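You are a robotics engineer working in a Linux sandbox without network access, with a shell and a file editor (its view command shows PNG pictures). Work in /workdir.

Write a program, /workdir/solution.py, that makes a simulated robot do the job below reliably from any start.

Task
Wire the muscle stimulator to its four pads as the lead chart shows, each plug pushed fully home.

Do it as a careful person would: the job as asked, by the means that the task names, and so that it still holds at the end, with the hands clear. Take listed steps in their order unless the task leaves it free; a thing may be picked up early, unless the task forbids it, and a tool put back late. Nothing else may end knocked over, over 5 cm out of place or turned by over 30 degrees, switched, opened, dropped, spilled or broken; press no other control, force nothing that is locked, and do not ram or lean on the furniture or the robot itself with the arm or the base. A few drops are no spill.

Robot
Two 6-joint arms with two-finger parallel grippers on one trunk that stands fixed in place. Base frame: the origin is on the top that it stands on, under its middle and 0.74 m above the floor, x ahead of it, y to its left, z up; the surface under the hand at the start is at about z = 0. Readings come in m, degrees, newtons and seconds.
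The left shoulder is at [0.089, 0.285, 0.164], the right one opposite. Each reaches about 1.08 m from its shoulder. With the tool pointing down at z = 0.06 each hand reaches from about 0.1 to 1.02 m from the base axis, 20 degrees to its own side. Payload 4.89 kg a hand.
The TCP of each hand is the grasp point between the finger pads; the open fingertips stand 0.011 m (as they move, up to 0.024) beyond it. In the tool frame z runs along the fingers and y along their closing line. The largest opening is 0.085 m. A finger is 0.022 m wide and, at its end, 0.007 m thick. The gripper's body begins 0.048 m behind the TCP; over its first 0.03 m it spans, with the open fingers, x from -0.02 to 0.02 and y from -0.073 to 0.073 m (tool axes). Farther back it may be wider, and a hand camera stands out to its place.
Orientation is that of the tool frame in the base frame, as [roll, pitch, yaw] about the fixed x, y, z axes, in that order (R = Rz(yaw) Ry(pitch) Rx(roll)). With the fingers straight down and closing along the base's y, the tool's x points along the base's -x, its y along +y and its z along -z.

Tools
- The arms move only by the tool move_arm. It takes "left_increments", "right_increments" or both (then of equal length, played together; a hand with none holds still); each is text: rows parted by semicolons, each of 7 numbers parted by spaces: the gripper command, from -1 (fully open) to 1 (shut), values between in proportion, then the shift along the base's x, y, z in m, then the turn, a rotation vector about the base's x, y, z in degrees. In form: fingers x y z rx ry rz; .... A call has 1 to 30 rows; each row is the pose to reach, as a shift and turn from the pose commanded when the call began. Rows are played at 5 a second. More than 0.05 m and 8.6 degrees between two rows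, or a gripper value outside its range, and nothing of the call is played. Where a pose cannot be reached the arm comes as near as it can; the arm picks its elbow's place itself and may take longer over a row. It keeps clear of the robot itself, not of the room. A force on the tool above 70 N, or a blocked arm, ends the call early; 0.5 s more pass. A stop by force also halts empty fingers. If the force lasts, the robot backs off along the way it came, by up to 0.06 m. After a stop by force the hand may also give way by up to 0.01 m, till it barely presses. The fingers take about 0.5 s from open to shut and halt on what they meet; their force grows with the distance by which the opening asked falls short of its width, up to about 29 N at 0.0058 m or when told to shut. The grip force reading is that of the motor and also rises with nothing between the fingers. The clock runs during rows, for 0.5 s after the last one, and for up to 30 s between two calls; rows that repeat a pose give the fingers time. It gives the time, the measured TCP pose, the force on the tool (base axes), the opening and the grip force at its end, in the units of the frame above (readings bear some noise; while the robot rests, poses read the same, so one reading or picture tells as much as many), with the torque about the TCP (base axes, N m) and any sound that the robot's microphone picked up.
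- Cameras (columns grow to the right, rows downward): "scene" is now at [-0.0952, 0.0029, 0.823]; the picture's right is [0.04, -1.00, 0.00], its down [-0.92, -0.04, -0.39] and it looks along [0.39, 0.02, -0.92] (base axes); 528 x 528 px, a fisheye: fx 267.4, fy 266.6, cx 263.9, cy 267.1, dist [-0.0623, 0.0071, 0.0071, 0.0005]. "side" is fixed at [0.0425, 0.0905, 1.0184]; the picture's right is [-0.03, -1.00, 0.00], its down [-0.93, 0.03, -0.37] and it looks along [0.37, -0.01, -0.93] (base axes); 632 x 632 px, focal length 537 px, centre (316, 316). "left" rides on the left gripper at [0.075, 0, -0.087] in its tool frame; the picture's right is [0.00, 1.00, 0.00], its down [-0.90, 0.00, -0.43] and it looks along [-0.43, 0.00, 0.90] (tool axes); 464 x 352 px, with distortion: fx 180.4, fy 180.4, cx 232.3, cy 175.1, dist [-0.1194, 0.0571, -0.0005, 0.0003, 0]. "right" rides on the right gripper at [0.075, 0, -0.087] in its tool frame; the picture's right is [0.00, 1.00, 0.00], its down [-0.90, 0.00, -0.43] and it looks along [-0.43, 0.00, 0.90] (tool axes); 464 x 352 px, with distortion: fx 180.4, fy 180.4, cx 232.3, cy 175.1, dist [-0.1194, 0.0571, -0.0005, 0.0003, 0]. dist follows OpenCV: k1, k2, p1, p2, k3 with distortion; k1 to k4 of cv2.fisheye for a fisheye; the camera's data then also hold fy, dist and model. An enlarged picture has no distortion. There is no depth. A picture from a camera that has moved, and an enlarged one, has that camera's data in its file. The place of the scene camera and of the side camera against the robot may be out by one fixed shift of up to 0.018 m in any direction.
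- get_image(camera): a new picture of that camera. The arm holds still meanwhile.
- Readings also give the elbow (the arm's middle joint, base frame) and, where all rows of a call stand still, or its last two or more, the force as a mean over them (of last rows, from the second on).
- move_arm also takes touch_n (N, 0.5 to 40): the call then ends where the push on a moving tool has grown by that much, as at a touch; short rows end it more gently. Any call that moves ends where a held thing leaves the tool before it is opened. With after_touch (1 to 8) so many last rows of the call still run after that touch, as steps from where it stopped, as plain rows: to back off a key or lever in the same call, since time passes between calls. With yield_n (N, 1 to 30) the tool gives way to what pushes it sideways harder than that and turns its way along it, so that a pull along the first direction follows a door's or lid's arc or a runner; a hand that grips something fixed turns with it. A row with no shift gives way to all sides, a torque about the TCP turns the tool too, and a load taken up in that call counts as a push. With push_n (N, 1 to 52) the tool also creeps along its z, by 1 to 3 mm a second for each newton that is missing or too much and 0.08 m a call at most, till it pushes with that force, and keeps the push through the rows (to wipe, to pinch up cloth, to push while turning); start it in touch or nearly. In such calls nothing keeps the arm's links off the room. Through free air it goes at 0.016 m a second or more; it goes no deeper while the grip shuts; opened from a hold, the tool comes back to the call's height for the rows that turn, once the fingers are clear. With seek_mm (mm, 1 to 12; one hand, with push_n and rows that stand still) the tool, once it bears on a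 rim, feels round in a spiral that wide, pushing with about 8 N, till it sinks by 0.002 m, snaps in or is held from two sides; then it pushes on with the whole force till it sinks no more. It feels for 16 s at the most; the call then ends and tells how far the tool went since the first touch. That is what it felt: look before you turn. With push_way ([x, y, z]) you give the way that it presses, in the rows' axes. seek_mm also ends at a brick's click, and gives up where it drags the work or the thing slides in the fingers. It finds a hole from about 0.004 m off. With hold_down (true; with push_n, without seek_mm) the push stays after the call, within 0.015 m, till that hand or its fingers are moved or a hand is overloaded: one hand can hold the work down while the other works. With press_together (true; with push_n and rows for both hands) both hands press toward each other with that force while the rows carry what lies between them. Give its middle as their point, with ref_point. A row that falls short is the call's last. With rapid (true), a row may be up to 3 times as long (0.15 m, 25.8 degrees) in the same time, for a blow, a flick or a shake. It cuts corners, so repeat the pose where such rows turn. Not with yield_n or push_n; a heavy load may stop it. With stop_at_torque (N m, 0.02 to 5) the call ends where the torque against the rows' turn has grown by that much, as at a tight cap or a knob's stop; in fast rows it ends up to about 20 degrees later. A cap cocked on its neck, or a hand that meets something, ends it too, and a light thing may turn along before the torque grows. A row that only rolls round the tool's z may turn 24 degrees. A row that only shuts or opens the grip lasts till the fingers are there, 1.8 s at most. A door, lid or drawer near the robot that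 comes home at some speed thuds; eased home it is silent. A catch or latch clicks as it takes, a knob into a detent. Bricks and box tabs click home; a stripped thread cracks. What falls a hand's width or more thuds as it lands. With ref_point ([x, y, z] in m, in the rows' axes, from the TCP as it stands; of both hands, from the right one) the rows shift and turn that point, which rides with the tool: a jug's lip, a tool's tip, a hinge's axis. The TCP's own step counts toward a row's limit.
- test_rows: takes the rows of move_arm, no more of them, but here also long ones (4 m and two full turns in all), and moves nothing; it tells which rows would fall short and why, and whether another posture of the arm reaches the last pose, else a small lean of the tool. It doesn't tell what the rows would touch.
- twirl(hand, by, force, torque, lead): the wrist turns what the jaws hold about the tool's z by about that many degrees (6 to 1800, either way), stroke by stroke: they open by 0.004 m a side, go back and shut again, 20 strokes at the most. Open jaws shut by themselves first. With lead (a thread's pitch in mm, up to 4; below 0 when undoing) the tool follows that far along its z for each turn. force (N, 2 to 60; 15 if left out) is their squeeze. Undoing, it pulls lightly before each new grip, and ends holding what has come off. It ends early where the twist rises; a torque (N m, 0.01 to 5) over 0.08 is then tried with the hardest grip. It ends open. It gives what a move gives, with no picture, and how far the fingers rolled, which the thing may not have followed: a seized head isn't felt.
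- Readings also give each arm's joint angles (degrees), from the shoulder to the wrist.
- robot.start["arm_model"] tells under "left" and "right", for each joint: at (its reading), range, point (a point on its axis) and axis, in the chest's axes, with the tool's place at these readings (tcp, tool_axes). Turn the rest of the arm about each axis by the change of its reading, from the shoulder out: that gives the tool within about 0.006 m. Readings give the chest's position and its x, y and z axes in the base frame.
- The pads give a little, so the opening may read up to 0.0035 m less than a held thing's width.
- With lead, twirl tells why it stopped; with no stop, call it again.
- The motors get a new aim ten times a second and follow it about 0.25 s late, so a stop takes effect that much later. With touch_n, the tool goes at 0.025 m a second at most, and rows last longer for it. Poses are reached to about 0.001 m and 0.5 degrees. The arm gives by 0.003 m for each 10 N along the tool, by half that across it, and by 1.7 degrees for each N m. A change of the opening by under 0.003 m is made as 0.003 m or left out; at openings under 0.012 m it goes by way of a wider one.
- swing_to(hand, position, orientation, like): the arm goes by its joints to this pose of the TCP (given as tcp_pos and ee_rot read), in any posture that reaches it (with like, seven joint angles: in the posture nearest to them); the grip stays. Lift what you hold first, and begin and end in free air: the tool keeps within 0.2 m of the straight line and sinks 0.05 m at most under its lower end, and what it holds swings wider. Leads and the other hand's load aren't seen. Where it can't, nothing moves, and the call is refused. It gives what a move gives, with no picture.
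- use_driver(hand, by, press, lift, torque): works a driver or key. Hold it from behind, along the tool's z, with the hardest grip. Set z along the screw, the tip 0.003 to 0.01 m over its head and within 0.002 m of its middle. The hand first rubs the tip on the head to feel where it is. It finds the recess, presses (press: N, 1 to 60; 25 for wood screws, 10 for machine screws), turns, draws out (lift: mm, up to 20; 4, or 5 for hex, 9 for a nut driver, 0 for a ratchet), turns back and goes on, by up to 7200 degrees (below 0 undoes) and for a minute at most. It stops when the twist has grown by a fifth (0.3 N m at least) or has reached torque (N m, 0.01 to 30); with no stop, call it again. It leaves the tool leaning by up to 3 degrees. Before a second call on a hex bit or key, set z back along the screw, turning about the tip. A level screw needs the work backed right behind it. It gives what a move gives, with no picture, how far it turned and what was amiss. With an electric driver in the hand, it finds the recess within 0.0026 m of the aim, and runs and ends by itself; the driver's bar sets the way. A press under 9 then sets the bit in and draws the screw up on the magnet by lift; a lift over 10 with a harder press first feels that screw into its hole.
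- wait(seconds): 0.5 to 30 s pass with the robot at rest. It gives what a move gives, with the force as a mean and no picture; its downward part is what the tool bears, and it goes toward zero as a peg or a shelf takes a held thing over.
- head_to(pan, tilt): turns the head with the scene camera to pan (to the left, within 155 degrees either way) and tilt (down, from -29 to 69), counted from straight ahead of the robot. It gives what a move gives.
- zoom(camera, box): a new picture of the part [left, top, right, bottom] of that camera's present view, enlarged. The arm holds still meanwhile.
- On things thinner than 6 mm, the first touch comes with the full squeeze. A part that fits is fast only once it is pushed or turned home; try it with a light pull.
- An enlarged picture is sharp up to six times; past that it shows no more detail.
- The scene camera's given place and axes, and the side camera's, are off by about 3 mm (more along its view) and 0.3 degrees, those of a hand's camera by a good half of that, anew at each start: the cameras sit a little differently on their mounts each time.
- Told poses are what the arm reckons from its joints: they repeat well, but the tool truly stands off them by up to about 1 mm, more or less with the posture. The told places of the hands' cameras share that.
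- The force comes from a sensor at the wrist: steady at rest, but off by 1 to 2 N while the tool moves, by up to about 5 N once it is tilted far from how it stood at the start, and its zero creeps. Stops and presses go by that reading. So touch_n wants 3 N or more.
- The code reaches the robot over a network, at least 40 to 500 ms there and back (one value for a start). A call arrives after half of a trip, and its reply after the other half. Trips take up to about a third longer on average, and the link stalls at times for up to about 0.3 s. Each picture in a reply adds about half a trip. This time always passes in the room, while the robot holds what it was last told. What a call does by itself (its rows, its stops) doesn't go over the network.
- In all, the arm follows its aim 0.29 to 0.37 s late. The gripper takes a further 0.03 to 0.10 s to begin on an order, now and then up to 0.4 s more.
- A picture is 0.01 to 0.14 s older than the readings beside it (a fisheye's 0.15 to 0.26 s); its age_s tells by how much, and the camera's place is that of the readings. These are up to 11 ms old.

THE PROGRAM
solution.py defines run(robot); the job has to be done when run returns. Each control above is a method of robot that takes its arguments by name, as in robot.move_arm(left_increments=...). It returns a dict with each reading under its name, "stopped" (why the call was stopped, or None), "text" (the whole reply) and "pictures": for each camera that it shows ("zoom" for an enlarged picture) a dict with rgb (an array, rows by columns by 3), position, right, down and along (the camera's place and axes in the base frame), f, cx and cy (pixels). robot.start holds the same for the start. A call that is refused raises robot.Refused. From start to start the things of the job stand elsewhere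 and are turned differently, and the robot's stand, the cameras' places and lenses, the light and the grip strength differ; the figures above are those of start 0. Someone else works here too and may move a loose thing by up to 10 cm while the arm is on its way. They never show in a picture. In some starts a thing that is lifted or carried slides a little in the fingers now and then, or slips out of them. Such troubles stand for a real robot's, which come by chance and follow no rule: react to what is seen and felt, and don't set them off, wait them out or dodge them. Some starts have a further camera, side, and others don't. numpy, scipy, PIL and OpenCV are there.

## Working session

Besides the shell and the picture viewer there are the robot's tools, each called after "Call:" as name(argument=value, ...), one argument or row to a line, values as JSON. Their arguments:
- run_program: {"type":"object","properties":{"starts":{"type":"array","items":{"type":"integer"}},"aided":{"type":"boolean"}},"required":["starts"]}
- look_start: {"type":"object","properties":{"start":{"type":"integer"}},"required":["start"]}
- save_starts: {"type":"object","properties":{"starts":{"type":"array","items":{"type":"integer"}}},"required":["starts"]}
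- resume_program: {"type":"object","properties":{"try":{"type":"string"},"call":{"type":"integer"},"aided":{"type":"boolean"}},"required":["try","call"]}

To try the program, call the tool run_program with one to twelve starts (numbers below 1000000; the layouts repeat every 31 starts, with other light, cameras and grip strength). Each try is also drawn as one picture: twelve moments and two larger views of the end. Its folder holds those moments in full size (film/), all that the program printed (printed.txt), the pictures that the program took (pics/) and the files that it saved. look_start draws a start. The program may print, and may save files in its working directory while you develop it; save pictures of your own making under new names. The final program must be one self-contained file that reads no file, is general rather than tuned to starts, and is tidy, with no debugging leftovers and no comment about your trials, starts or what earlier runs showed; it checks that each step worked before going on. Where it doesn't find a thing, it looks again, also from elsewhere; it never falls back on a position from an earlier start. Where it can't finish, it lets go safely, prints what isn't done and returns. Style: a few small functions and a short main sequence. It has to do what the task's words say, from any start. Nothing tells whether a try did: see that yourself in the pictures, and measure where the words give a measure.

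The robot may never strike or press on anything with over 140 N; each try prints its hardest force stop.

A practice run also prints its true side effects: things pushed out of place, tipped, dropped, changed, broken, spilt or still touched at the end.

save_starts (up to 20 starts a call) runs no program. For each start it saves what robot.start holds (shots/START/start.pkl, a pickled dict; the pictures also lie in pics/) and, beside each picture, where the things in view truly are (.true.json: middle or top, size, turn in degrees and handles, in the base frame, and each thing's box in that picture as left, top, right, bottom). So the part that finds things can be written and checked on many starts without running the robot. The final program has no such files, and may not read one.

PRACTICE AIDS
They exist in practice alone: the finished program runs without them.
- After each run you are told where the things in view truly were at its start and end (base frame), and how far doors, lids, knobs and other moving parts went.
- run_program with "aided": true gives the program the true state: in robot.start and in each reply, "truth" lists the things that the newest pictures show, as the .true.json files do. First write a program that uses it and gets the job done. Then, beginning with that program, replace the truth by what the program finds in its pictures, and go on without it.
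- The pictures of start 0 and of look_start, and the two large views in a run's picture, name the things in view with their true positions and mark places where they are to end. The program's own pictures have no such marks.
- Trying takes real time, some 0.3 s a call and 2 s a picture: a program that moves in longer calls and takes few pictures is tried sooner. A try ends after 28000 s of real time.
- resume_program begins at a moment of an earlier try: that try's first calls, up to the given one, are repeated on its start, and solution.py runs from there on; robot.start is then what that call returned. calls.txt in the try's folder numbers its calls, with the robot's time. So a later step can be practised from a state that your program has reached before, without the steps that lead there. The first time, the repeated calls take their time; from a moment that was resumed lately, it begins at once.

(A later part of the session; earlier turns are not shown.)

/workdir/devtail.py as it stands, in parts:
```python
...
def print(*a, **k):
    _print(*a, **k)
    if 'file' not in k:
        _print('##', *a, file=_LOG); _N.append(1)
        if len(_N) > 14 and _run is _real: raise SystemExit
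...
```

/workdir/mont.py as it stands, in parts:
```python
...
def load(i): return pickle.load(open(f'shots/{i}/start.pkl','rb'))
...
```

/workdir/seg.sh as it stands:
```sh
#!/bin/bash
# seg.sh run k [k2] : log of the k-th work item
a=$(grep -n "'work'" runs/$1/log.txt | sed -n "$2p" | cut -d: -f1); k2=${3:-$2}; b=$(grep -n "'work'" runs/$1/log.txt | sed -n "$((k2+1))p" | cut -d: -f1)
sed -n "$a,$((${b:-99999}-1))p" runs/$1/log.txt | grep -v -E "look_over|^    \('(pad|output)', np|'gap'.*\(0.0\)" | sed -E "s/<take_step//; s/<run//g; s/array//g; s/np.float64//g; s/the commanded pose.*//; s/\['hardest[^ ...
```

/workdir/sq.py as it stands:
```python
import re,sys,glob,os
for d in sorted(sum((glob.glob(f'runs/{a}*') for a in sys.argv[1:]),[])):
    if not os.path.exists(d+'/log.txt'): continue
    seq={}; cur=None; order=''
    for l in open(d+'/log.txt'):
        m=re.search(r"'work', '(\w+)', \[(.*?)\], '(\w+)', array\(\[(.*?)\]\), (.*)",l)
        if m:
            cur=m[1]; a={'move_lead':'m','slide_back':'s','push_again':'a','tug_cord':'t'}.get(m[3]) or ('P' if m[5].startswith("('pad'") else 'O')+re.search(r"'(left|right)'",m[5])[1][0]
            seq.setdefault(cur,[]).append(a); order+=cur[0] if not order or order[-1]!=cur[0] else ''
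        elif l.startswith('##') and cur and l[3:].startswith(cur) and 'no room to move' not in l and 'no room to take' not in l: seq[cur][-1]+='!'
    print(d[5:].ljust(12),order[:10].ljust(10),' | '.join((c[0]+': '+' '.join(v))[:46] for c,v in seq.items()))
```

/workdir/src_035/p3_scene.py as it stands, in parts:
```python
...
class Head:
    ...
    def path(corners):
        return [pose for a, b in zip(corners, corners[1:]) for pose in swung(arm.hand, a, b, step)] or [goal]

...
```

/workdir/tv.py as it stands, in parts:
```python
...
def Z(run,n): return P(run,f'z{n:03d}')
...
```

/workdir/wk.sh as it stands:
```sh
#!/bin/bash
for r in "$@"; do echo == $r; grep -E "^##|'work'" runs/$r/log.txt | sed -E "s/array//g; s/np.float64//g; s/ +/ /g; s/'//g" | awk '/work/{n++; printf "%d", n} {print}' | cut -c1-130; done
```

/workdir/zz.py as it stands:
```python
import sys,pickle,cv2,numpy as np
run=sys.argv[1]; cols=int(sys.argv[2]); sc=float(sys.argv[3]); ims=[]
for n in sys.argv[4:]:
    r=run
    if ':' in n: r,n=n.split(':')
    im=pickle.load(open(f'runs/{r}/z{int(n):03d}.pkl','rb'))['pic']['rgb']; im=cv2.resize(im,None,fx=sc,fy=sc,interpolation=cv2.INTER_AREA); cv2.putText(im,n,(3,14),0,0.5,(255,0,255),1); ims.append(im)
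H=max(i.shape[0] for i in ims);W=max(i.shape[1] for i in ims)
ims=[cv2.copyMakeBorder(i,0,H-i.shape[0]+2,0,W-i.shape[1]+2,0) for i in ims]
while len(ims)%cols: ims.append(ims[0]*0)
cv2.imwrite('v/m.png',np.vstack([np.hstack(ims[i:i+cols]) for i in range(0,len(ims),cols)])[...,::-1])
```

Call:
run_program(
  starts=[14,20,4,12],
  aided=true,
)

```text
start 14: the program ran to its end; ended at 1255 s after 569 calls; force stops 0; side effects: none; picture: runs/035_start14/film.png
truly, at the start (base frame, m): red lead middle [0.239, 0.173, 0.013]; red plug middle [0.121, 0.124, 0.006], turned -58.0 degrees; red plug middle [0.146, 0.085, 0.006], turned -58.0 degrees; blue lead middle [0.401, -0.006, 0.002]; blue plug middle [0.253, -0.025, 0.006], turned -74.0 degrees; blue plug middle [0.266, -0.069, 0.006], turned -74.0 degrees; yellow lead middle [0.278, 0.602, 0.002]; yellow plug middle [0.151, 0.68, 0.006], turned -113.0 degrees; yellow plug middle [0.133, 0.637, 0.006], turned -113.0 degrees; green lead middle [0.289, 0.464, 0.002]; green plug middle [0.185, 0.571, 0.006], turned -127.0 degrees; green plug middle [0.158, 0.535, 0.006], turned -127.0 degrees; lead chart middle [0.487, 0.278, 0.089], turned -83.0 degrees; clear tube middle [0.345, -0.175, 0.064], turned 180.0 degrees; pad board middle [0.272, 0.195, 0.014], turned -87.0 degrees; muscle stimulator middle [0.332, 0.441, 0.038], turned -88.0 degrees
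truly, at the end (base frame, m): red lead middle [0.257, 0.356, 0.027]; red plug middle [0.313, 0.509, 0.036], turned 87.0 degrees; red plug middle [0.233, 0.238, 0.04], turned -3.0 degrees; blue lead middle [0.294, 0.313, 0.049]; blue plug middle [0.311, 0.465, 0.036], turned 87.0 degrees; blue plug middle [0.311, 0.152, 0.04], turned -69.0 degrees; yellow lead middle [0.293, 0.278, 0.06]; yellow plug middle [0.237, 0.148, 0.04], turned 79.0 degrees; yellow plug middle [0.309, 0.421, 0.036], turned 87.0 degrees; green lead middle [0.283, 0.367, 0.047]; green plug middle [0.306, 0.377, 0.036], turned 87.0 degrees
red lead: the red plug is not where it should be

start 20: the program ran to its end; ended at 1178 s after 496 calls; force stops 0; side effects: none; picture: runs/035_start20/film.png
truly, at the start (base frame, m): red lead middle [0.214, 0.085, 0.006]; red plug middle [0.081, 0.15, 0.006], turned -108.0 degrees; red plug middle [0.067, 0.106, 0.006], turned -108.0 degrees; blue lead middle [0.287, -0.014, 0.002]; blue plug middle [0.138, -0.02, 0.006], turned -79.0 degrees; blue plug middle [0.147, -0.065, 0.006], turned -79.0 degrees; yellow lead middle [0.218, 0.663, 0.002]; yellow plug middle [0.088, 0.613, 0.006], turned -76.0 degrees; yellow plug middle [0.099, 0.568, 0.006], turned -76.0 degrees; green lead middle [0.42, 0.653, 0.002]; green plug middle [0.271, 0.664, 0.006], turned -86.0 degrees; green plug middle [0.275, 0.619, 0.006], turned -86.0 degrees; lead chart middle [0.473, 0.238, 0.089], turned -78.0 degrees; pad board middle [0.253, 0.209, 0.014], turned -90.0 degrees; clear tube middle [0.295, -0.175, 0.064], turned 180.0 degrees; clear tube middle [0.295, -0.235, 0.064], turned 180.0 degrees
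truly, at the end (base frame, m): red lead middle [0.198, 0.371, 0.053]; red plug middle [0.241, 0.263, 0.04], turned 48.0 degrees; red plug middle [0.227, 0.502, 0.036], turned 100.0 degrees; blue lead middle [0.216, 0.296, 0.042]; blue plug middle [0.232, 0.458, 0.036], turned 100.0 degrees; blue plug middle [0.315, 0.173, 0.04], turned -68.0 degrees; yellow lead middle [0.208, 0.299, 0.05]; yellow plug middle [0.241, 0.173, 0.04], turned 81.0 degrees; yellow plug middle [0.242, 0.415, 0.036], turned -81.0 degrees; green lead middle [0.389, 0.129, 0.036]; green plug middle [0.445, -0.056, 0.006], turned -134.0 degrees; green plug middle [0.315, 0.263, 0.041], turned 153.0 degrees
red lead: the right arm did not get there: None
red lead: there is no room to take it
red lead: there is no room to take it
green lead: a cord lies across its plug
red lead: there is no room to take it
red lead: there is no room to take it
red lead: there is no room to take it
red lead: there is no room to take it
red lead: there is no room to take it
blue lead: the right arm did not get there: stopped in row 6 (right hand): the force on the tool changed by as much as was asked; the commanded pose now lies on the row's line, as far along as the tool got
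red lead: there is no room to take it
red lead: there is no room to take it
red lead: there is no room to take it
red lead: there is no room to take it
red lead: there is no room to take it

start 4: the program ran to its end; ended at 809 s after 404 calls; force stops 0; side effects: none; picture: runs/035_start4/film.png
truly, at the start (base frame, m): red lead middle [0.443, 0.045, 0.002]; red plug middle [0.308, 0.108, 0.006], turned -75.0 degrees; red plug middle [0.321, 0.063, 0.006], turned -75.0 degrees; blue lead middle [0.268, -0.032, 0.002]; blue plug middle [0.124, 0.005, 0.006], turned -96.0 degrees; blue plug middle [0.119, -0.041, 0.006], turned -96.0 degrees; yellow lead middle [0.252, 0.603, 0.002]; yellow plug middle [0.125, 0.641, 0.006], turned -122.0 degrees; yellow plug middle [0.101, 0.602, 0.006], turned -122.0 degrees; green lead middle [0.349, 0.539, 0.003]; green plug middle [0.247, 0.505, 0.006], turned -111.0 degrees; green plug middle [0.231, 0.463, 0.006], turned -111.0 degrees; lead chart middle [0.586, 0.17, 0.089], turned -94.0 degrees; clear tube middle [0.345, -0.225, 0.064], turned 180.0 degrees; pad board middle [0.179, 0.223, 0.014], turned -94.0 degrees; muscle stimulator middle [0.366, 0.416, 0.037], turned -80.0 degrees
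truly, at the end (base frame, m): red lead middle [0.163, 0.415, 0.031]; red plug middle [0.145, 0.27, 0.04], turned 0.0 degrees; red plug middle [0.289, 0.467, 0.036], turned 101.0 degrees; blue lead middle [0.26, 0.283, 0.044]; blue plug middle [0.213, 0.175, 0.04], turned 120.0 degrees; blue plug middle [0.297, 0.423, 0.036], turned 101.0 degrees; yellow lead middle [0.223, 0.226, 0.055]; yellow plug middle [0.139, 0.18, 0.04], turned 94.0 degrees; yellow plug middle [0.306, 0.38, 0.036], turned 101.0 degrees; green lead middle [0.319, 0.27, 0.042]; green plug middle [0.219, 0.265, 0.04], turned -172.0 degrees; green plug middle [0.311, 0.337, 0.036], turned -80.0 degrees
red lead: the red lead is not where it was
red lead: there is no room for the hand
red lead: there is no room for the hand

start 12: the program ran to its end; ended at 1308 s after 640 calls; force stops 0; side effects: none; picture: runs/035_start12/film.png
truly, at the start (base frame, m): red lead middle [0.328, 0.017, 0.002]; red plug middle [0.182, 0.048, 0.006], turned -93.0 degrees; red plug middle [0.18, 0.002, 0.006], turned -93.0 degrees; blue lead middle [0.494, -0.032, 0.002]; blue plug middle [0.345, -0.026, 0.006], turned -83.0 degrees; blue plug middle [0.351, -0.072, 0.006], turned -83.0 degrees; yellow lead middle [0.397, 0.786, 0.002]; yellow plug middle [0.251, 0.755, 0.006], turned -69.0 degrees; yellow plug middle [0.267, 0.712, 0.006], turned -69.0 degrees; green lead middle [0.372, 0.631, 0.002]; green plug middle [0.224, 0.647, 0.006], turned -87.0 degrees; green plug middle [0.226, 0.601, 0.006], turned -87.0 degrees; lead chart middle [0.594, 0.167, 0.089], turned -90.0 degrees; pad board middle [0.322, 0.209, 0.014], turned -95.0 degrees; clear tube middle [0.345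, -0.175, 0.064], turned 180.0 degrees; clear tube middle [0.345, -0.235, 0.064], turned 180.0 degrees
truly, at the end (base frame, m): red lead middle [0.348, 0.392, 0.06]; red plug middle [0.289, 0.257, 0.04], turned 39.0 degrees; red plug middle [0.318, 0.533, 0.036], turned 83.0 degrees; blue lead middle [0.333, 0.337, 0.069]; blue plug middle [0.312, 0.49, 0.036], turned 81.0 degrees; blue plug middle [0.354, 0.16, 0.04], turned -64.0 degrees; yellow lead middle [0.325, 0.3, 0.071]; yellow plug middle [0.281, 0.167, 0.04], turned 175.0 degrees; yellow plug middle [0.307, 0.446, 0.036], turned 82.0 degrees; green lead middle [0.279, 0.288, 0.028]; green plug middle [0.363, 0.25, 0.04], turned -36.0 degrees; green plug middle [0.301, 0.403, 0.036], turned 85.0 degrees
red lead: the red plug is not where it should be
green lead: the green plug is not where it should be
blue lead: something lies in the way of the fingers
blue lead: something lies in the way of the fingers
blue lead: something lies in the way of the fingers
blue lead: there is no room to move it
no lead can be worked on
blue lead: the blue lead is not where it was
blue lead: the blue lead is not where it was
blue lead: the blue lead is not where it was
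blue lead: the blue lead is not where it was
blue lead: the blue lead is not where it was
```

```bash
cd /workdir; python sq.py 035; ./wk.sh 035_start20 035_start4 035_start12
```

```text
035_start12  rgbyb      r: Pr Ol! Ol | g: m Pl! Pl m Or | b: m Pl! Pr! Pl! Pl m Ol a a a a m! m! m! m! m | y: m Pl m Ol
035_start14  rgyrgby    r: m Pr! m Pr Ol a a | g: m Pl Or a | y: s m m Pl Ol | b: Pr Ol
035_start20  rgbyg      r: s! m Pr m Ol | g: m Pl Ol! m m m | b: m Pr m Or a a! | y: m Pr Or
035_start4   grgby      g: m Pr Or | r: Pr Or t! t! t t! | b: Pl Or | y: m Pl Or
== 035_start20
1 (work, red, [pad, output], slide_back, ([0.286, 0.446, 0. , 6. ]), ((0.028264640978537144),))
## red lead: the right arm did not get there: None
2 (work, red, [pad, output], move_lead, ([ 0.1395, 0.1405, 0. , 170. ]), )
3 (work, red, [pad, output], plug_in, ([ 0.141 , 0.0265, 0. , 170. ]), (pad, right, 42))
4 (work, red, [output], move_lead, ([ 0.1815, 0.124 , 0. , 140. ]), )
5 (work, red, [output], plug_in, ([ 0.462, -0.038, 0. , 290. ]), (output, left, -20))
## red lead: there is no room to take it
6 (work, green, [pad, output], move_lead, ([ 0.5085, 0.6835, 0. , 170. ]), )
## red lead: there is no room to take it
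7 (work, green, [pad, output], plug_in, ([ 0.1635, 0.0625, 0. , 150. ]), (pad, left, 48))
8 (work, green, [output], plug_in, ([ 0.192, 0.007, 0. , 220. ]), (output, left, 16))
## green lead: a cord lies across its plug
9 (work, green, [output], move_lead, ([ 0.2205, 0.0265, 0. , 40. ]), )
10 (work, green, [output], move_lead, ([ 0.5295, 0.025 , 0. , 20. ]), )
## red lead: there is no room to take it
11 (work, blue, [pad, output], move_lead, ([0.366 , 0.0265, 0. , 0. ]), )
## red lead: there is no room to take it
12 (work, blue, [pad, output], plug_in, ([ 0.192 , -0.0095, 0. , 170. ]), (pad, right, 48))
## red lead: there is no room to take it
13 (work, blue, [output], move_lead, ([ 0.2805, 0.049 , 0. , 220. ]), )
## red lead: there is no room to take it
14 (work, blue, [output], plug_in, ([ 0.528 , -0.0305, 0. , 310. ]), (output, right, -20))
15 (work, blue, [output], push_again, ([0.2442, 0.4611, 0.036 ]), )
## red lead: there is no room to take it
16 (work, blue, [output], push_again, ([0.2462, 0.4611, 0.036 ]), )
## blue lead: the right arm did not get there: stopped in row 6 (right hand): the force on the tool changed by as much as was aske
## red lead: there is no room to take it
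17 (work, yellow, [pad, output], move_lead, ([ 0.294, 0.694, 0. , 30. ]), )
## red lead: there is no room to take it
18 (work, yellow, [pad, output], plug_in, ([ 0.2895, -0.017 , 0. , 180. ]), (pad, right, 48))
## red lead: there is no room to take it
19 (work, yellow, [output], plug_in, ([ 0.3375, 0.031 , 0. , 310. ]), (output, right, 7))
## red lead: there is no room to take it
20 (work, green, [output], move_lead, ([ 0.4935, 0.0145, 0. , 10. ]), )
## red lead: there is no room to take it
== 035_start4
1 (work, green, [pad, output], move_lead, ([ 0.234, 0.463, 0. , 160. ]), )
2 (work, red, [pad, output], plug_in, ([ 0.3105, 0.1105, 0. , 190. ]), (pad, right, 36))
3 (work, red, [output], plug_in, ([ 0.27 , 0.064, 0. , 300. ]), (output, right, 7))
4 (work, red, [], tug_cord, ([ 0.1815, 0.364 , 0. , 110. ]), ((0, 35), ([ 0.075 , -0.1062, 0.015 ])))
## red lead: the red lead is not where it was
5 (work, red, [], tug_cord, ([0.171 , 0.4855, 0. , 0. ]), ((180, 35), ([ 0.061 , -0.0344, 0.015 ])))
## red lead: there is no room for the hand
6 (work, red, [], tug_cord, ([0.1755, 0.484 , 0. , 0. ]), ((200, 35), ([ 0.06 , -0.0361, 0.015 ])))
7 (work, red, [], tug_cord, ([ 0.1725, 0.4825, 0. , 160. ]), ((20, 35), ([ 0.06 , -0.036, 0.015])))
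## red lead: there is no room for the hand
8 (work, green, [pad, output], plug_in, ([ 0.294 , 0.2845, 0. , 130. ]), (pad, right, 48))
9 (work, green, [output], plug_in, ([ 0.2955, 0.316 , 0. , 170. ]), (output, right, -12))
10 (work, blue, [pad, output], plug_in, ([ 0.126 , 0.0055, 0. , 180. ]), (pad, left, 48))
11 (work, blue, [output], plug_in, ([ 0.1155, -0.044 , 0. , 220. ]), (output, right, 7))
12 (work, yellow, [pad, output], move_lead, ([ 0.36 , 0.5935, 0. , 60. ]), )
13 (work, yellow, [pad, output], plug_in, ([ 0.387, -0.005, 0. , 130. ]), (pad, left, 48))
14 (work, yellow, [output], plug_in, ([ 0.36 , -0.0785, 0. , 280. ]), (output, right, 7))
== 035_start12
1 (work, red, [pad, output], plug_in, ([ 0.1845, 0.0505, 0. , 180. ]), (pad, right, 42))
2 (work, red, [output], plug_in, ([ 0.18 , 0.0085, 0. , 220. ]), (output, left, 7))
## red lead: the red plug is not where it should be
3 (work, red, [output], plug_in, ([ 0.183, 0.007, 0. , 220. ]), (output, left, -5))
4 (work, green, [pad, output], move_lead, ([ 0.4815, 0.622 , 0. , 60. ]), )
5 (work, green, [pad, output], plug_in, ([ 0.147 , 0.2245, 0. , 110. ]), (pad, left, 48))
## green lead: the green plug is not where it should be
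6 (work, green, [pad, output], plug_in, ([ 0.144, 0.223, 0. , 110. ]), (pad, left, 42))
7 (work, green, [output], move_lead, ([ 0.228 , 0.1975, 0. , 120. ]), )
8 (work, green, [output], plug_in, ([ 0.1635, 0.1285, 0. , 200. ]), (output, right, 7))
9 (work, blue, [pad, output], move_lead, ([ 0.603, -0.023, 0. , 90. ]), )
10 (work, blue, [pad, output], plug_in, ([ 0.1725, 0.0445, 0. , 180. ]), (pad, left, 48))
## blue lead: something lies in the way of the fingers
11 (work, blue, [pad, output], plug_in, ([ 0.177 , 0.0145, 0. , 180. ]), (pad, right, 42))
## blue lead: something lies in the way of the fingers
12 (work, blue, [pad, output], plug_in, ([ 0.174 , 0.0445, 0. , 180. ]), (pad, left, 55))
## blue lead: something lies in the way of the fingers
13 (work, blue, [pad, output], plug_in, ([ 0.177, 0.013, 0. , 180. ]), (pad, left, 42))
14 (work, blue, [output], move_lead, ([0.219 , 0.0505, 0. , 0. ]), )
15 (work, yellow, [pad, output], move_lead, ([ 0.486, 0.793, 0. , 30. ]), )
16 (work, yellow, [pad, output], plug_in, ([ 0.1515, 0.049 , 0. , 160. ]), (pad, left, 48))
17 (work, yellow, [output], move_lead, ([ 0.2025, 0.004 , 0. , 190. ]), )
18 (work, yellow, [output], plug_in, ([ 0.153 , -0.0905, 0. , 240. ]), (output, left, -12))
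19 (work, blue, [output], plug_in, ([ 0.1845, -0.0275, 0. , 200. ]), (output, left, -5))
20 (work, blue, [output], push_again, ([0.3122, 0.4788, 0.036 ]), )
21 (work, blue, [output], push_again, ([0.3142, 0.4808, 0.036 ]), )
22 (work, blue, [output], push_again, ([0.3162, 0.4808, 0.036 ]), )
23 (work, blue, [output], push_again, ([0.3216, 0.4856, 0.036 ]), )
## blue lead: there is no room to move it
24## no lead can be worked on
25 (work, blue, [output], move_lead, ([ 0.282, 0.499, 0. , 90. ]), )
## blue lead: the blue lead is not where it was
26 (work, blue, [output], move_lead, ([ 0.282, 0.499, 0. , 90. ]), )
## blue lead: the blue lead is not where it was
27 (work, blue, [output], move_lead, ([ 0.282, 0.499, 0. , 90. ]), )
## blue lead: the blue lead is not where it was
28 (work, blue, [output], move_lead, ([ 0.282, 0.499, 0. , 90. ]), )
## blue lead: the blue lead is not where it was
29 (work, blue, [output], move_lead, ([ 0.282 , 0.5005, 0. , 90. ]), )
## blue lead: the blue lead is not where it was
30 (work, blue, [output], move_lead, ([ 0.282, 0.499, 0. , 90. ]), )
```

View /workdir/runs/035_start20/film.png

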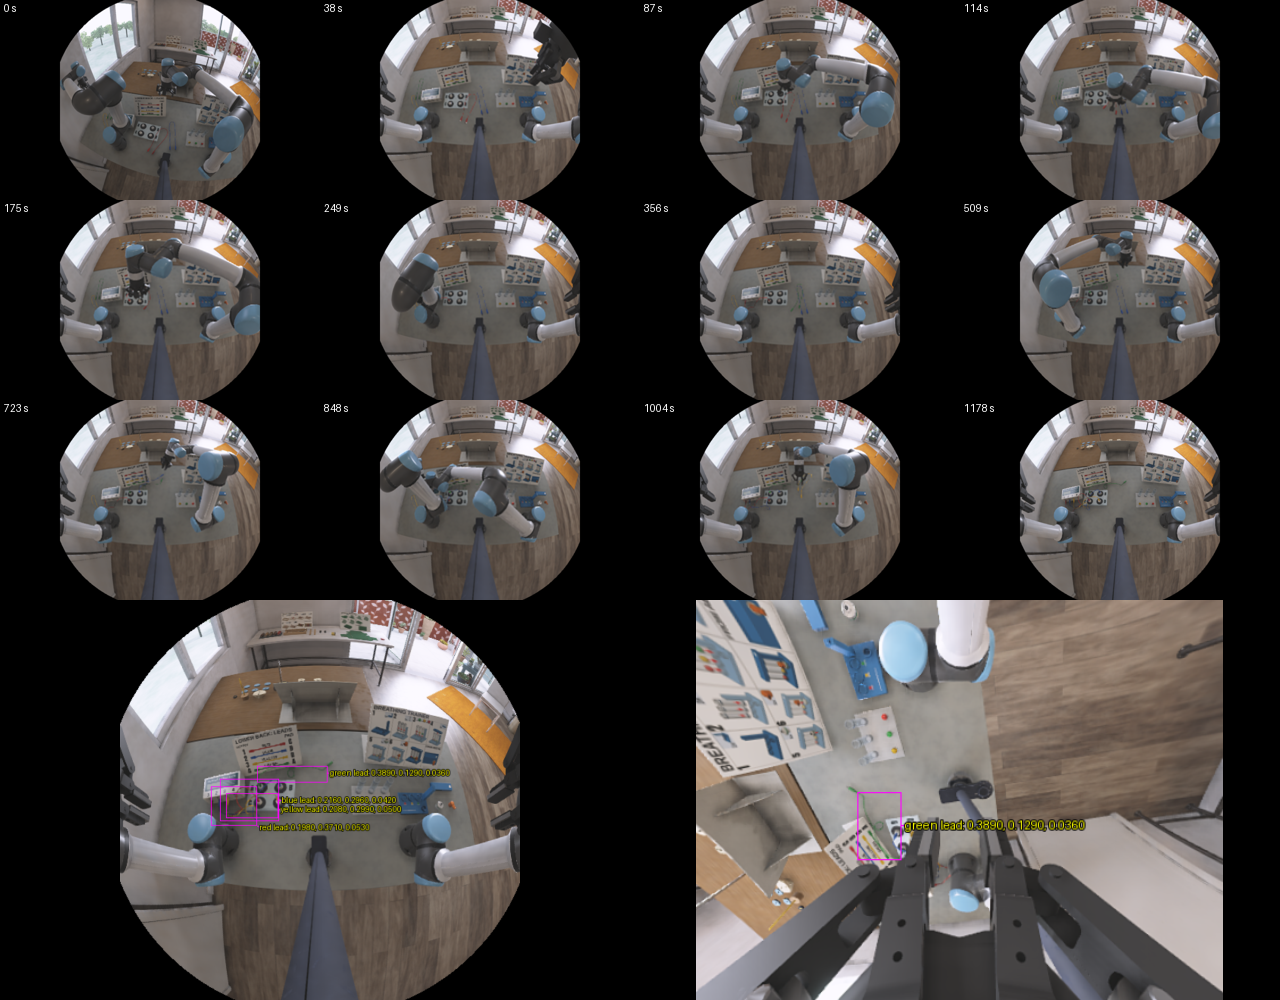

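```bash
cd /workdir; W=190 ./seg.sh 035_start12 19 20
```

```text
 ('work', 'blue', ['output'], 'plug_in', ([ 0.1845, -0.0275, 0. , 200. ]), ('output', 'left', -5))
409 t827 travel<pick_plug<plug_in l [ 0.1831 -0.0276 0.1149] [-180, 5, -160] F [0.2, -1.0, 0.5] w 0.0264 0.1 
410 z135 look<sight<pick_plug left real 1030
411 t829 come_down<pick_plug<plug_in l [ 0.1913 -0.0317 0.047 ] [-180, 5, -160] F [-0.4, 0.0, 0.4] w 0.0264 0.0 
412 t831 come_down<pick_plug<plug_in l [ 0.1924 -0.0312 0.0252] [-180, 5, -160] F [0.4, -0.4, 0.5] w 0.0264 0.1 
413 z136 look<pick_plug<plug_in left real 1033
 ('plug', 0.96, ([-0.7803, 0.0626, -2.5115, -0.8597, -0.3339, -0.0874]))
 ('hold', ([ 0.0074, -0. , 0.0212]), ([ 0.9945, 0. , -0.1048]))
414 t832 grip<take<pick_plug l [ 0.1924 -0.0312 0.0252] [-180, 5, -160] F [0.3, -0.4, 1.0] w 0.0116 39.6 
415 t834 pick_plug<plug_in l [ 0.1929 -0.0308 0.1057] [-180, 5, -160] F [0.1, -0.5, -0.8] w 0.0116 39.1 
416 z137 look<check_hold<pick_plug left real 1036
 ('plug', 0.62, ([-1.0948, 4.2144, -0.2167, -0.0269, -0.042 , -0.1025]))
 ('aside', -4.21, -4.16, -1.1)
417 t839 travel<carry<plug_in l [0.3408 0.0794 0.2877] [-177, 2, 69] F [0.6, -1.2, 0.2] w 0.0116 39.7 
418 t844 travel<carry<plug_in l [0.3775 0.2291 0.3482] [-177, 6, 70] F [0.7, -1.1, 0.6] w 0.0116 39.6 
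419 t848 travel<carry<plug_in l [0.38 0.3595 0.2816] [-178, -6, -158] F [0.6, -0.9, 0.2] w 0.0116 39.6 
420 t853 travel<carry<plug_in l [0.3347 0.4617 0.2121] [173, 3, -24] F [0.3, -0.9, 0.7] w 0.0116 39.5 
421 t855 travel<carry<plug_in l [0.3217 0.4767 0.1976] [175, 6, 3] F [0.9, -1.2, 0.0] w 0.0116 39.9 
422 z138 look<carry<plug_in left real 1073
 ('flat', (0.99), ([ 0.3556, 0.4545, -0.003 , 2.5837, 0.1397, -0.0678]))
423 t857 take_aim<plug_in l [0.2934 0.4713 0.1233] [175, 6, 2] F [0.6, -0.1, 0.1] w 0.0116 39.9 
424 z139 look<take_aim<plug_in left real 1077
 ('flat', (0.99), ([ 0.3556, 0.4541, -0.0028, 2.6071, 0.1012, -0.184 ]))
425 z140 look<check_hold<plug_in left real 1078
 ('plug', 0.61, ([-0.4261, -1.996 , -0.0398, -0.0184, -0.0655, -0.0767]))
 ('aside', -2.17, -2.07, -0.4)
426 t859 plug_in l [0.2557 0.4715 0.0558] [175, 6, 2] F [0.8, -0.6, 0.8] w 0.0116 39.5 
427 t860 find_hole<plug_in l [0.2656 0.4715 0.0546] [175, 6, 2] F [-0.4, 0.5, 0.7] w 0.0116 39.9 
428 t862 find_hole<plug_in l [0.2688 0.4722 0.0551] [175, 6, 2] F [-0.3, -0.3, 0.7] w 0.0116 39.5 row 7 (left hand): TOUCH; the c
 ('peck', (0, 0), 0.9, (([ 0.0059, -0.0021, 0.0213]), ([ 0.9945, 0. , -0.1048])))
429 t863 find_hole<plug_in l [0.2633 0.4707 0.0549] [175, 6, 2] F [0.7, 0.1, 0.6] w 0.0116 40.0 
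430 t864 find_hole<plug_in l [0.2651 0.472 0.053 ] [175, 6, 2] F [-0.3, 0.0, 0.4] w 0.0116 39.7 
431 t865 find_hole<plug_in l [0.2673 0.4722 0.0534] [175, 6, 2] F [-1.1, 0.0, 0.1] w 0.0116 40.5 row 6 (left hand): TOUCH; the c
 ('peck', (0, 1.6), -0.6, (([ 0.0059, -0.0021, 0.0213]), ([ 0.9945, 0. , -0.1048])))
432 t866 find_hole<plug_in l [0.2633 0.4709 0.0535] [175, 6, 2] F [0.6, -0.6, 0.4] w 0.0116 39.5 
433 t867 find_hole<plug_in l [0.2653 0.4712 0.0565] [175, 6, 2] F [-0.2, -0.3, -0.5] w 0.0116 39.5 
434 t870 find_hole<plug_in l [0.2728 0.4716 0.0561] [175, 6, 2] F [2.8, 0.1, -0.8] w 0.0116 40.0 row 10 (left hand): TOUCH; the 
 ('peck', (0, -1.6), 4.8, (([ 0.0059, -0.0021, 0.0213]), ([ 0.9945, 0. , -0.1048])))
435 t876 travel<brace<push_home r [0.2979 0.1594 0.5025] [-176, 11, -106] F [0.2, 0.4, 1.1] w 0.0128 0.1 
436 t878 travel<brace<push_home r [0.3729 0.353 0.172 ] [-172, 13, -89] F [0.6, 0.5, 1.9] w 0.0128 0.1 
437 t880 brace<push_home<plug_in r [0.3812 0.3663 0.1136] [-172, 13, -89] F [0.4, 1.2, 1.5] w 0.0128 0.1 
438 t883 bear_down<push_home<plug_in r [0.3775 0.3664 0.1004] [-173, 13, -89] F [-13.4, -9.2, 45.0] w 0.0124 4.5 
439 t886 push<push_home<plug_in l [0.2807 0.4733 0.0559] [175, 6, 2] F [2.8, 4.1, -4.1] w 0.0116 39.7 oF [-17.3, -7.8, 44.6] row 11 (left hand): TOUCH; the 
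 ('pushed', 12.7, ([-1.2703, -0.9085, -0.8548]))
440 t887 grip<push_home<plug_in l [0.2807 0.4732 0.0567] [175, 6, 2] F [0.5, -0.8, -0.2] w 0.0176 0.0 oF [-14.9, -6.6, 44.4] row 1 (right hand): the held thing left the tool; 
441 t888 grip<push_home<plug_in l [0.2806 0.4732 0.0566] [175, 6, 2] F [0.5, -0.5, -0.1] w 0.0116 39.8 oF [-13.9, -6.7, 44.7] 
442 t890 bear_down<push_home<plug_in r [0.3761 0.367 0.0997] [-173, 13, -89] F [-15.8, -7.1, 46.6] w 0.01 5.0 
443 t893 push<push_home<plug_in l [0.2864 0.4757 0.0556] [176, 8, 2] F [-20.2, 10.1, 0.2] w 0.0116 40.2 oF [-1.7, -0.5, 44.1] 
444 t894 push<push_home<plug_in l [0.2863 0.4759 0.0557] [176, 8, 2] F [-0.2, 0.4, -0.2] w 0.0116 39.9 oF [-1.6, -0.5, 44.8] 
 ('pushed', 18.0, ([ 3.9816, -3.5176, -0.4646]))
445 t895 grip<push_home<plug_in l [0.2863 0.4758 0.0558] [176, 8, 2] F [0.6, -0.4, 0.6] w 0.0176 0.0 oF [-1.9, -0.4, 44.7] 
446 t896 grip<push_home<plug_in l [0.2862 0.476 0.0556] [176, 8, 2] F [-0.8, -0.2, 1.9] w 0.012 39.7 oF [-1.8, -0.6, 44.5] 
447 t899 bear_down<push_home<plug_in r [0.3821 0.3685 0.099 ] [-171, 13, -89] F [-2.7, -0.8, 44.7] w 0.0116 2.1 
448 t901 push<push_home<plug_in l [0.2904 0.4777 0.0549] [176, 9, 2] F [-24.9, 9.4, 2.4] w 0.0116 40.1 oF [-0.9, -1.3, 43.9] 
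449 t902 push<push_home<plug_in l [0.2904 0.4779 0.0548] [176, 9, 2] F [3.6, 1.1, 0.9] w 0.0116 39.6 oF [-2.3, -1.3, 43.8] 
 ('pushed', 21.7, ([ 7.7435, -5.4351, 0.6778]))
450 t903 grip<let_go<push_home l [0.2895 0.4777 0.0549] [176, 9, 2] F [-1.5, 0.8, 0.0] w 0.0264 0.1 oF [-2.9, -0.9, 44.5] 
451 t905 let_go<push_home<plug_in l [0.2966 0.4803 0.1736] [177, 8, 2] F [1.0, 0.2, 0.1] w 0.0264 0.1 oF [-2.6, -0.7, 44.4] 
452 t906 ease_off<withdraw r [0.3805 0.3669 0.1035] [-172, 13, -89] F [0.8, 1.2, 1.1] w 0.01 0.0 row 4 (right hand): the held thing left the tool; 
453 t907 ease_off<withdraw r [0.3724 0.3529 0.1619] [-172, 13, -89] F [0.0, 1.5, 0.8] w 0.0132 0.0 
454 t912 travel<park<withdraw r [ 0.0674 -0.0991 0.6563] [-180, 5, -111] F [-0.1, 0.4, 0.1] w 0.0132 0.0 
455 t914 travel<park<withdraw r [-0.0396 -0.2134 0.6714] [-180, 0, -100] F [0.4, -0.5, 0.7] w 0.0132 0.0 
456 t919 travel<park<withdraw l [0.2765 0.215 0.4566] [175, 0, -129] F [0.6, 0.2, -0.2] w 0.0264 0.1 
457 t924 travel<park<withdraw l [-0.0396 0.2131 0.6709] [180, 0, 100] F [0.6, -0.4, 0.7] w 0.0264 0.0 
461 z144 look<check_seats<survey scene real 1182
 ('flat', (0.99), ([ 0.3654, 0.4537, 0.0014, -1.6438, -0.1215, 0.0215]))
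 ('seat', 'blue', 0.77, 2.0, 0.7)
 ('state', {'red': ['pad', 'output'], 'blue': ['pad', 'output'], 'yellow': ['pad', 'output'], 'green': ['pad', 'output']})
 ('work', 'blue', ['output'], 'push_again', ([0.3122, 0.4788, 0.036 ]), '')
462 t931 travel<carry<push_again l [0.2864 0.2037 0.4612] [177, 1, -128] F [0.7, -0.5, 0.5] w 0.0264 0.0 
463 t936 travel<carry<push_again l [0.3296 0.4755 0.1977] [180, 6, -3] F [0.5, -0.5, 0.4] w 0.0264 0.1 
464 z145 look<carry<push_again left real 1189
 ('flat', (0.99), ([ 0.3629, 0.4576, -0.0024, -1.2903, 0.1389, -0.0693]))
465 t938 take_aim<push_again l [0.3017 0.479 0.1233] [-180, 6, -1] F [1.2, 0.2, 0.3] w 0.0264 0.2 
466 z146 look<take_aim<push_again left real 1191
 ('flat', (1.0), ([ 0.3626, 0.4569, -0.0023, -1.2772, 0.0799, -0.2064]))
467 t939 push_again l [0.2927 0.4777 0.0952] [-180, 6, -1] F [1.0, -0.2, 0.7] w 0.0264 0.1 
468 t941 push_again l [0.2892 0.4779 0.0548] [-180, 6, -1] F [1.3, 0.5, 0.2] w 0.0264 0.1 
469 t943 grip<push_again l [0.289 0.4777 0.0549] [180, 6, -1] F [0.8, -0.9, 0.1] w 0.012 39.6 
470 t948 travel<brace<push_home r [0.305 0.2748 0.3708] [-169, 4, -30] F [0.6, 1.0, 0.9] w 0.0132 0.0 
471 t950 travel<brace<push_home r [0.3824 0.3531 0.1721] [-165, -3, 0] F [0.5, 0.2, 1.0] w 0.0132 0.0 
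472 t951 brace<push_home<push_again r [0.3849 0.3677 0.1142] [-165, -3, 0] F [0.3, 1.1, 1.1] w 0.0132 0.0 
473 t954 bear_down<push_home<push_again r [0.3851 0.3651 0.0995] [-165, -2, 0] F [-4.7, -15.9, 42.9] w 0.012 3.2 
474 t956 push<push_home<push_again l [0.2901 0.478 0.0551] [-180, 6, -1] F [-0.5, 0.3, 0.0] w 0.0116 39.3 oF [-5.2, -15.0, 44.6] row 5 (left hand): TOUCH; the c
 ('pushed', 13.7, ([-0.2749, 0.3395, 0.3517]))
475 t957 grip<push_home<push_again l [0.29 0.479 0.0557] [-180, 6, -1] F [1.3, -0.1, 0.4] w 0.0172 0.0 oF [-4.7, -15.0, 44.5] 
476 t958 grip<push_home<push_again l [0.2897 0.478 0.0551] [-180, 6, -1] F [1.8, -0.7, 0.7] w 0.0116 39.4 oF [-5.1, -15.3, 44.7] 
477 t960 bear_down<push_home<push_again r [0.3852 0.3649 0.0995] [-165, -2, 0] F [-5.3, -17.6, 45.1] w 0.0124 3.8 
478 t962 push<push_home<push_again l [0.2909 0.478 0.0549] [-180, 7, -1] F [-0.5, 0.9, 0.2] w 0.0116 39.5 oF [-5.0, -17.6, 45.0] row 6 (left hand): TOUCH; the c
 ('pushed', 14.5, ([0.4565, 0.3163, 0.6041]))
479 t964 grip<push_home<push_again l [0.2908 0.4785 0.0554] [-180, 6, -1] F [1.1, 0.2, -0.5] w 0.0172 0.0 oF [-5.2, -17.6, 44.3] 
480 t965 grip<push_home<push_again l [0.2908 0.4785 0.0556] [-180, 6, -1] F [0.9, -0.1, -0.5] w 0.0116 39.8 oF [-5.2, -17.7, 44.4] 
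481 t967 bear_down<push_home<push_again r [0.3852 0.3641 0.099 ] [-165, -2, 0] F [-5.4, -19.8, 44.6] w 0.0128 5.5 
482 t969 push<push_home<push_again l [0.2953 0.4795 0.0546] [-180, 7, -1] F [-25.1, 6.8, 4.2] w 0.0116 40.0 oF [-2.7, -20.0, 38.1] 
483 t971 push<push_home<push_again l [0.2947 0.4801 0.0546] [180, 7, -2] F [-0.7, 0.6, -0.1] w 0.0116 39.2 oF [-2.9, -11.0, 46.4] 
 ('pushed', 18.2, ([ 4.2102, -1.7035, 0.9182]))
484 t972 grip<let_go<push_home l [0.2947 0.4802 0.055 ] [180, 7, -1] F [1.3, 0.2, 0.3] w 0.0264 0.1 oF [-3.3, -8.9, 47.8] 
485 t974 let_go<push_home<push_again l [0.3004 0.4794 0.1748] [180, 7, -1] F [1.1, 0.1, -0.2] w 0.0264 0.1 oF [-2.9, -8.6, 48.1] 
486 t976 ease_off<withdraw r [0.3843 0.368 0.1 ] [-165, -3, 0] F [0.6, 1.4, 2.4] w 0.0124 0.1 row 4 (right hand): the held thing left the tool; 
487 t977 ease_off<withdraw r [0.3812 0.3527 0.1581] [-165, -3, 0] F [0.7, 0.8, 1.0] w 0.012 0.1 
488 t982 travel<park<withdraw r [ 0.0845 -0.0621 0.6454] [-179, 5, -91] F [-0.2, 0.3, 0.6] w 0.012 0.1 
489 t984 travel<park<withdraw r [-0.0395 -0.2134 0.6717] [-180, 0, -100] F [-0.1, -0.2, 0.9] w 0.012 0.1 
490 t989 travel<park<withdraw l [0.2816 0.2189 0.4522] [176, 1, -127] F [0.5, -0.2, -0.1] w 0.0264 0.1 
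491 t994 travel<park<withdraw l [-0.0399 0.2134 0.6718] [-180, 0, 100] F [0.8, -0.5, -0.4] w 0.0264 0.0 
495 z150 look<check_seats<survey scene real 1264
 ('flat', (0.99), ([ 0.3673, 0.4548, 0.0013, -2.7445, -0.1159, 0.044 ]))
 ('seat', 'blue', 0.8, 2.3, 0.71)
 ('state', {'red': ['pad', 'output'], 'blue': ['pad', 'output'], 'yellow': ['pad', 'output'], 'green': ['pad', 'output']})
```

```bash
cd /workdir; python dp.py 035
```

```text
035_start12 r p right, 42)) 14.7Tsnap | truth  | head []
035_start12 r o left, -5)) 12.6Tsnap 15.9T | truth  | head []
035_start12 g p left, 42)) 14.1Tsnap | truth  | head []
035_start12 g o right, 7)) 13.2Tsnap | truth  | head []
035_start12 b p left, 42)) 14.3Tsnap | truth  | head []
035_start12 y p left, 48)) 14.1Tsnap | truth  | head []
035_start12 y o left, -12)) 13.3Tsnap | truth  | head []
035_start12 b o left, -5)) 12.7T 18.0 21.7 | truth  | head ['2.0']
035_start12 b o ) 13.7T 14.5T 18.2 | truth  | head ['2.3']
035_start12 b o ) 12.8T 14.5T 16.7T | truth  | head ['1.8']
035_start12 b o ) 13.2T 17.2T 20.8 | truth  | head ['2.3']
035_start12 b o ) 13.1T 15.0T 19.6T | truth  | head ['5.5']
035_start14 r p right, 48)) 15.2Tsnap | truth  | head []
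035_start14 r o left, -5)) 16.5T 21.1 26.9 | truth  | head ['5.3']
035_start14 r o ) 14.8T 21.7 27.8 | truth  | head ['5.0']
035_start14 r o ) 15.3Tsnap | truth  | head []
035_start14 g p left, 36)) 15.2Tsnap | truth  | head []
035_start14 g o right, -5)) 16.0T 18.7 22.6 | truth  | head ['5.8']
035_start14 g o ) 14.1Tsnap | truth  | head []
035_start14 b p right, 48)) 12.7Tsnap 11.5T 12.1 | truth  | head []
035_start14 b o left, -5)) 10.6Tsnap 14.3 | truth  | head []
035_start14 y p left, 48)) 14.7Tsnap | truth  | head []
035_start14 y o left, -5)) 13.1Tsnap | truth  | head []
035_start20 r p right, 42)) 15.0Tsnap | truth  | head []
035_start20 r o left, -20)) 12.9Tsnap 15.0T | truth  | head []
035_start20 g p left, 48)) 14.0Tsnap | truth  | head []
035_start20 b p right, 48)) 14.6Tsnap | truth  | head []
035_start20 b o right, -20)) 8.3T 10.0T 11.9 | truth  | head ['4.8']
035_start20 b o ) 9.0T 9.7T 13.6 | truth  | head ['2.0']
035_start20 y p right, 48)) 15.3Tsnap | truth 0.0 | head []
035_start20 y o right, 7)) 13.6Tsnap | truth  | head []
035_start4 r p right, 36)) 14.9snap | truth  | head []
035_start4 r o right, 7)) 9.2T 12.0Tsnap 12.3 | truth  | head []
035_start4 g p right, 48)) 14.3Tsnap | truth  | head []
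035_start4 g o right, -12)) 10.7T 11.1Tsnap 12.8 | truth  | head []
035_start4 b p left, 48)) 8.9T 14.8Tsnap | truth  | head []
035_start4 b o right, 7)) 13.0Tsnap | truth  | head []
035_start4 y p left, 48)) 8.9T 14.8Tsnap | truth  | head []
035_start4 y o right, 7)) 8.1T 13.6snap | truth  | head []
```

```bash
cd /workdir; grep -n -E "hear" runs/035_start12/log.txt | cut -c1-60,100-260 | sed -E "s/ +/ /g"; cat > q.py <<'E'
from tv import *
import sys
np.set_printoptions(precision=1,suppress=True)
def rel(run,n,col):
    z=Z(run,n); T=z['truth'] or []
    st=[t for t in T if 'stimulator' in t['name']]
    return z['who'],st,[t for t in T if t['name']==col+' plug']
for n in (141,142,143,144,147,148,149,150):
    w,st,pl=rel('035_start12',n,'blue'); print(n,w,[(t['centre'],t.get('turn'),t.get('tilt')) for t in st],[(t['centre'],t.get('tilt')) for t in pl])
print(st,pl)
E
python q.py
```

```text
76:43 t69 push<push_home<plug_in r [0.3028 0.2436 0.0538] [140.3 ['heard: snap'] row 12 (right hand): TOUCH; the
145:89 t152 push<push_home<plug_in l [0.2759 0.5123 0.0553] 6 40.1 oF [-1.4, -0.5, 41.2] ['heard: snap'] row 11 (left hand): TOUCH; the 
249:160 t290 push<push_home<plug_in l [0.3765 0.2638 0.0542]0116 39.8 ['heard: snap'] row 11 (left hand): TOUCH; the 
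315:206 t385 push<push_home<plug_in r [0.2821 0.3734 0.0532]0116 40.4 oF [4.5, -1.8, 41.1] ['heard: snap'] row 12 (right hand): TOUCH; the
435:287 t544 push<push_home<plug_in l [0.3348 0.1547 0.0556]0.0116 40.1 ['heard: snap'] row 12 (left hand): TOUCH; the 
526:349 t689 push<push_home<plug_in l [0.2859 0.1843 0.0547].0116 40.0 ['heard: snap'] row 11 (left hand): TOUCH; the 
594:397 t796 push<push_home<plug_in l [0.2821 0.4264 0.0556]116 39.8 oF [7.5, 1.1, 38.4] ['heard: snap'] row 12 (left hand): TOUCH; the 
141 look<look_over<survey [] [([0.295, 0.478, 0.036], 89), ([0.354, 0.16, 0.04], 0)]
142 look<look_over<survey [] [([0.295, 0.478, 0.036], 89), ([0.354, 0.16, 0.04], 0)]
143 look<look_over<survey [] [([0.295, 0.478, 0.036], 89), ([0.354, 0.16, 0.04], 0)]
144 look<check_seats<survey [] [([0.295, 0.478, 0.036], 89), ([0.354, 0.16, 0.04], 0)]
147 look<look_over<survey [] [([0.297, 0.48, 0.036], 90), ([0.354, 0.16, 0.04], 0)]
148 look<look_over<survey [] [([0.297, 0.48, 0.036], 90), ([0.354, 0.16, 0.04], 0)]
149 look<look_over<survey [] [([0.297, 0.48, 0.036], 90), ([0.354, 0.16, 0.04], 0)]
150 look<check_seats<survey [] [([0.297, 0.48, 0.036], 90), ([0.354, 0.16, 0.04], 0)]
[] [{'name': 'blue plug', 'centre': [0.297, 0.48, 0.036], 'size': [0.012, 0.012, 0.052], 'yaw': 87.0, 'tilt': 90, 'foot_top_z': [0.029, 0.043]}, {'name': 'blue plug', 'centre': [0.354, 0.16, 0.04], 'size': [0.012, 0.012, 0.052], 'yaw': -65.0, 'tilt': 0, 'foot_top_z': [0.014, 0.066]}]
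```

```bash
cd /workdir; cat > q.py <<'E'
from tv import *
import sys,glob,os
np.set_printoptions(precision=1,suppress=True)
run=sys.argv[1]
for f in sorted(glob.glob(f'runs/{run}/z*.pkl')):
    z=pickle.load(open(f,'rb'))
    if 'check_seats' not in z['who']: continue
    T=z['truth'] or []
    st=[t for t in T if 'stimulator' in t['name']]
    pl=[t for t in T if 'plug' in t['name'] and 0.03<t['centre'][2]<0.039]
    print(os.path.basename(f),[(t['centre'],t['yaw']) for t in st],[(t['name'][0],t['centre'],t['yaw'],t['tilt']) for t in pl])
E
for r in 12 14 20; do echo $r; python q.py 035_start$r; done; python zz.py 035_start12 3 0.8 144 150 156 162 168 146
```

```text
12
z144.pkl [] [('r', [0.297, 0.521, 0.036], 91.0, 91), ('b', [0.295, 0.478, 0.036], 88.0, 89), ('y', [0.296, 0.434, 0.036], 89.0, 90), ('g', [0.296, 0.39, 0.036], 91.0, 90)]
z150.pkl [] [('r', [0.301, 0.524, 0.036], 90.0, 91), ('b', [0.297, 0.48, 0.036], 87.0, 90), ('y', [0.298, 0.436, 0.036], 88.0, 90), ('g', [0.296, 0.392, 0.036], 90.0, 90)]
z156.pkl [] [('r', [0.304, 0.526, 0.036], 88.0, 91), ('b', [0.3, 0.483, 0.036], 86.0, 89), ('y', [0.3, 0.439, 0.036], 86.0, 90), ('g', [0.297, 0.395, 0.036], 89.0, 90)]
z162.pkl [] [('r', [0.312, 0.529, 0.036], 86.0, 91), ('b', [0.305, 0.486, 0.036], 84.0, 90), ('y', [0.304, 0.442, 0.036], 84.0, 90), ('g', [0.299, 0.399, 0.036], 87.0, 90)]
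z168.pkl [] [('r', [0.318, 0.533, 0.036], 83.0, 90), ('b', [0.312, 0.49, 0.036], 81.0, 89), ('y', [0.307, 0.446, 0.036], 82.0, 90), ('g', [0.301, 0.403, 0.036], 85.0, 90)]
14
z063.pkl [] [('r', [0.284, 0.506, 0.036], 90.0, 91)]
z069.pkl [] [('r', [0.303, 0.516, 0.036], 84.0, 91)]
z094.pkl [] [('r', [0.312, 0.508, 0.036], 87.0, 90), ('g', [0.3, 0.376, 0.036], 87.0, 90)]
20
z105.pkl [] [('r', [0.226, 0.504, 0.036], 98.0, 90), ('b', [0.228, 0.46, 0.036], 100.0, 90)]
z111.pkl [] [('r', [0.227, 0.502, 0.036], 100.0, 90), ('b', [0.232, 0.458, 0.036], 99.0, 90)]
z117.pkl [] [('r', [0.227, 0.502, 0.036], 100.0, 90), ('b', [0.232, 0.458, 0.036], 99.0, 90)]
z123.pkl [] [('r', [0.227, 0.502, 0.036], 100.0, 90), ('b', [0.232, 0.458, 0.036], 99.0, 90)]
z135.pkl [] [('r', [0.227, 0.502, 0.036], 100.0, 90), ('b', [0.232, 0.458, 0.036], 99.0, 90)]
z145.pkl [] [('r', [0.227, 0.502, 0.036], 100.0, 90), ('b', [0.232, 0.458, 0.036], 100.0, 90), ('y', [0.242, 0.415, 0.036], -81.0, 90)]
z151.pkl [] [('r', [0.227, 0.502, 0.036], 100.0, 90), ('b', [0.232, 0.458, 0.036], 100.0, 90), ('y', [0.242, 0.415, 0.036], -81.0, 90)]
```

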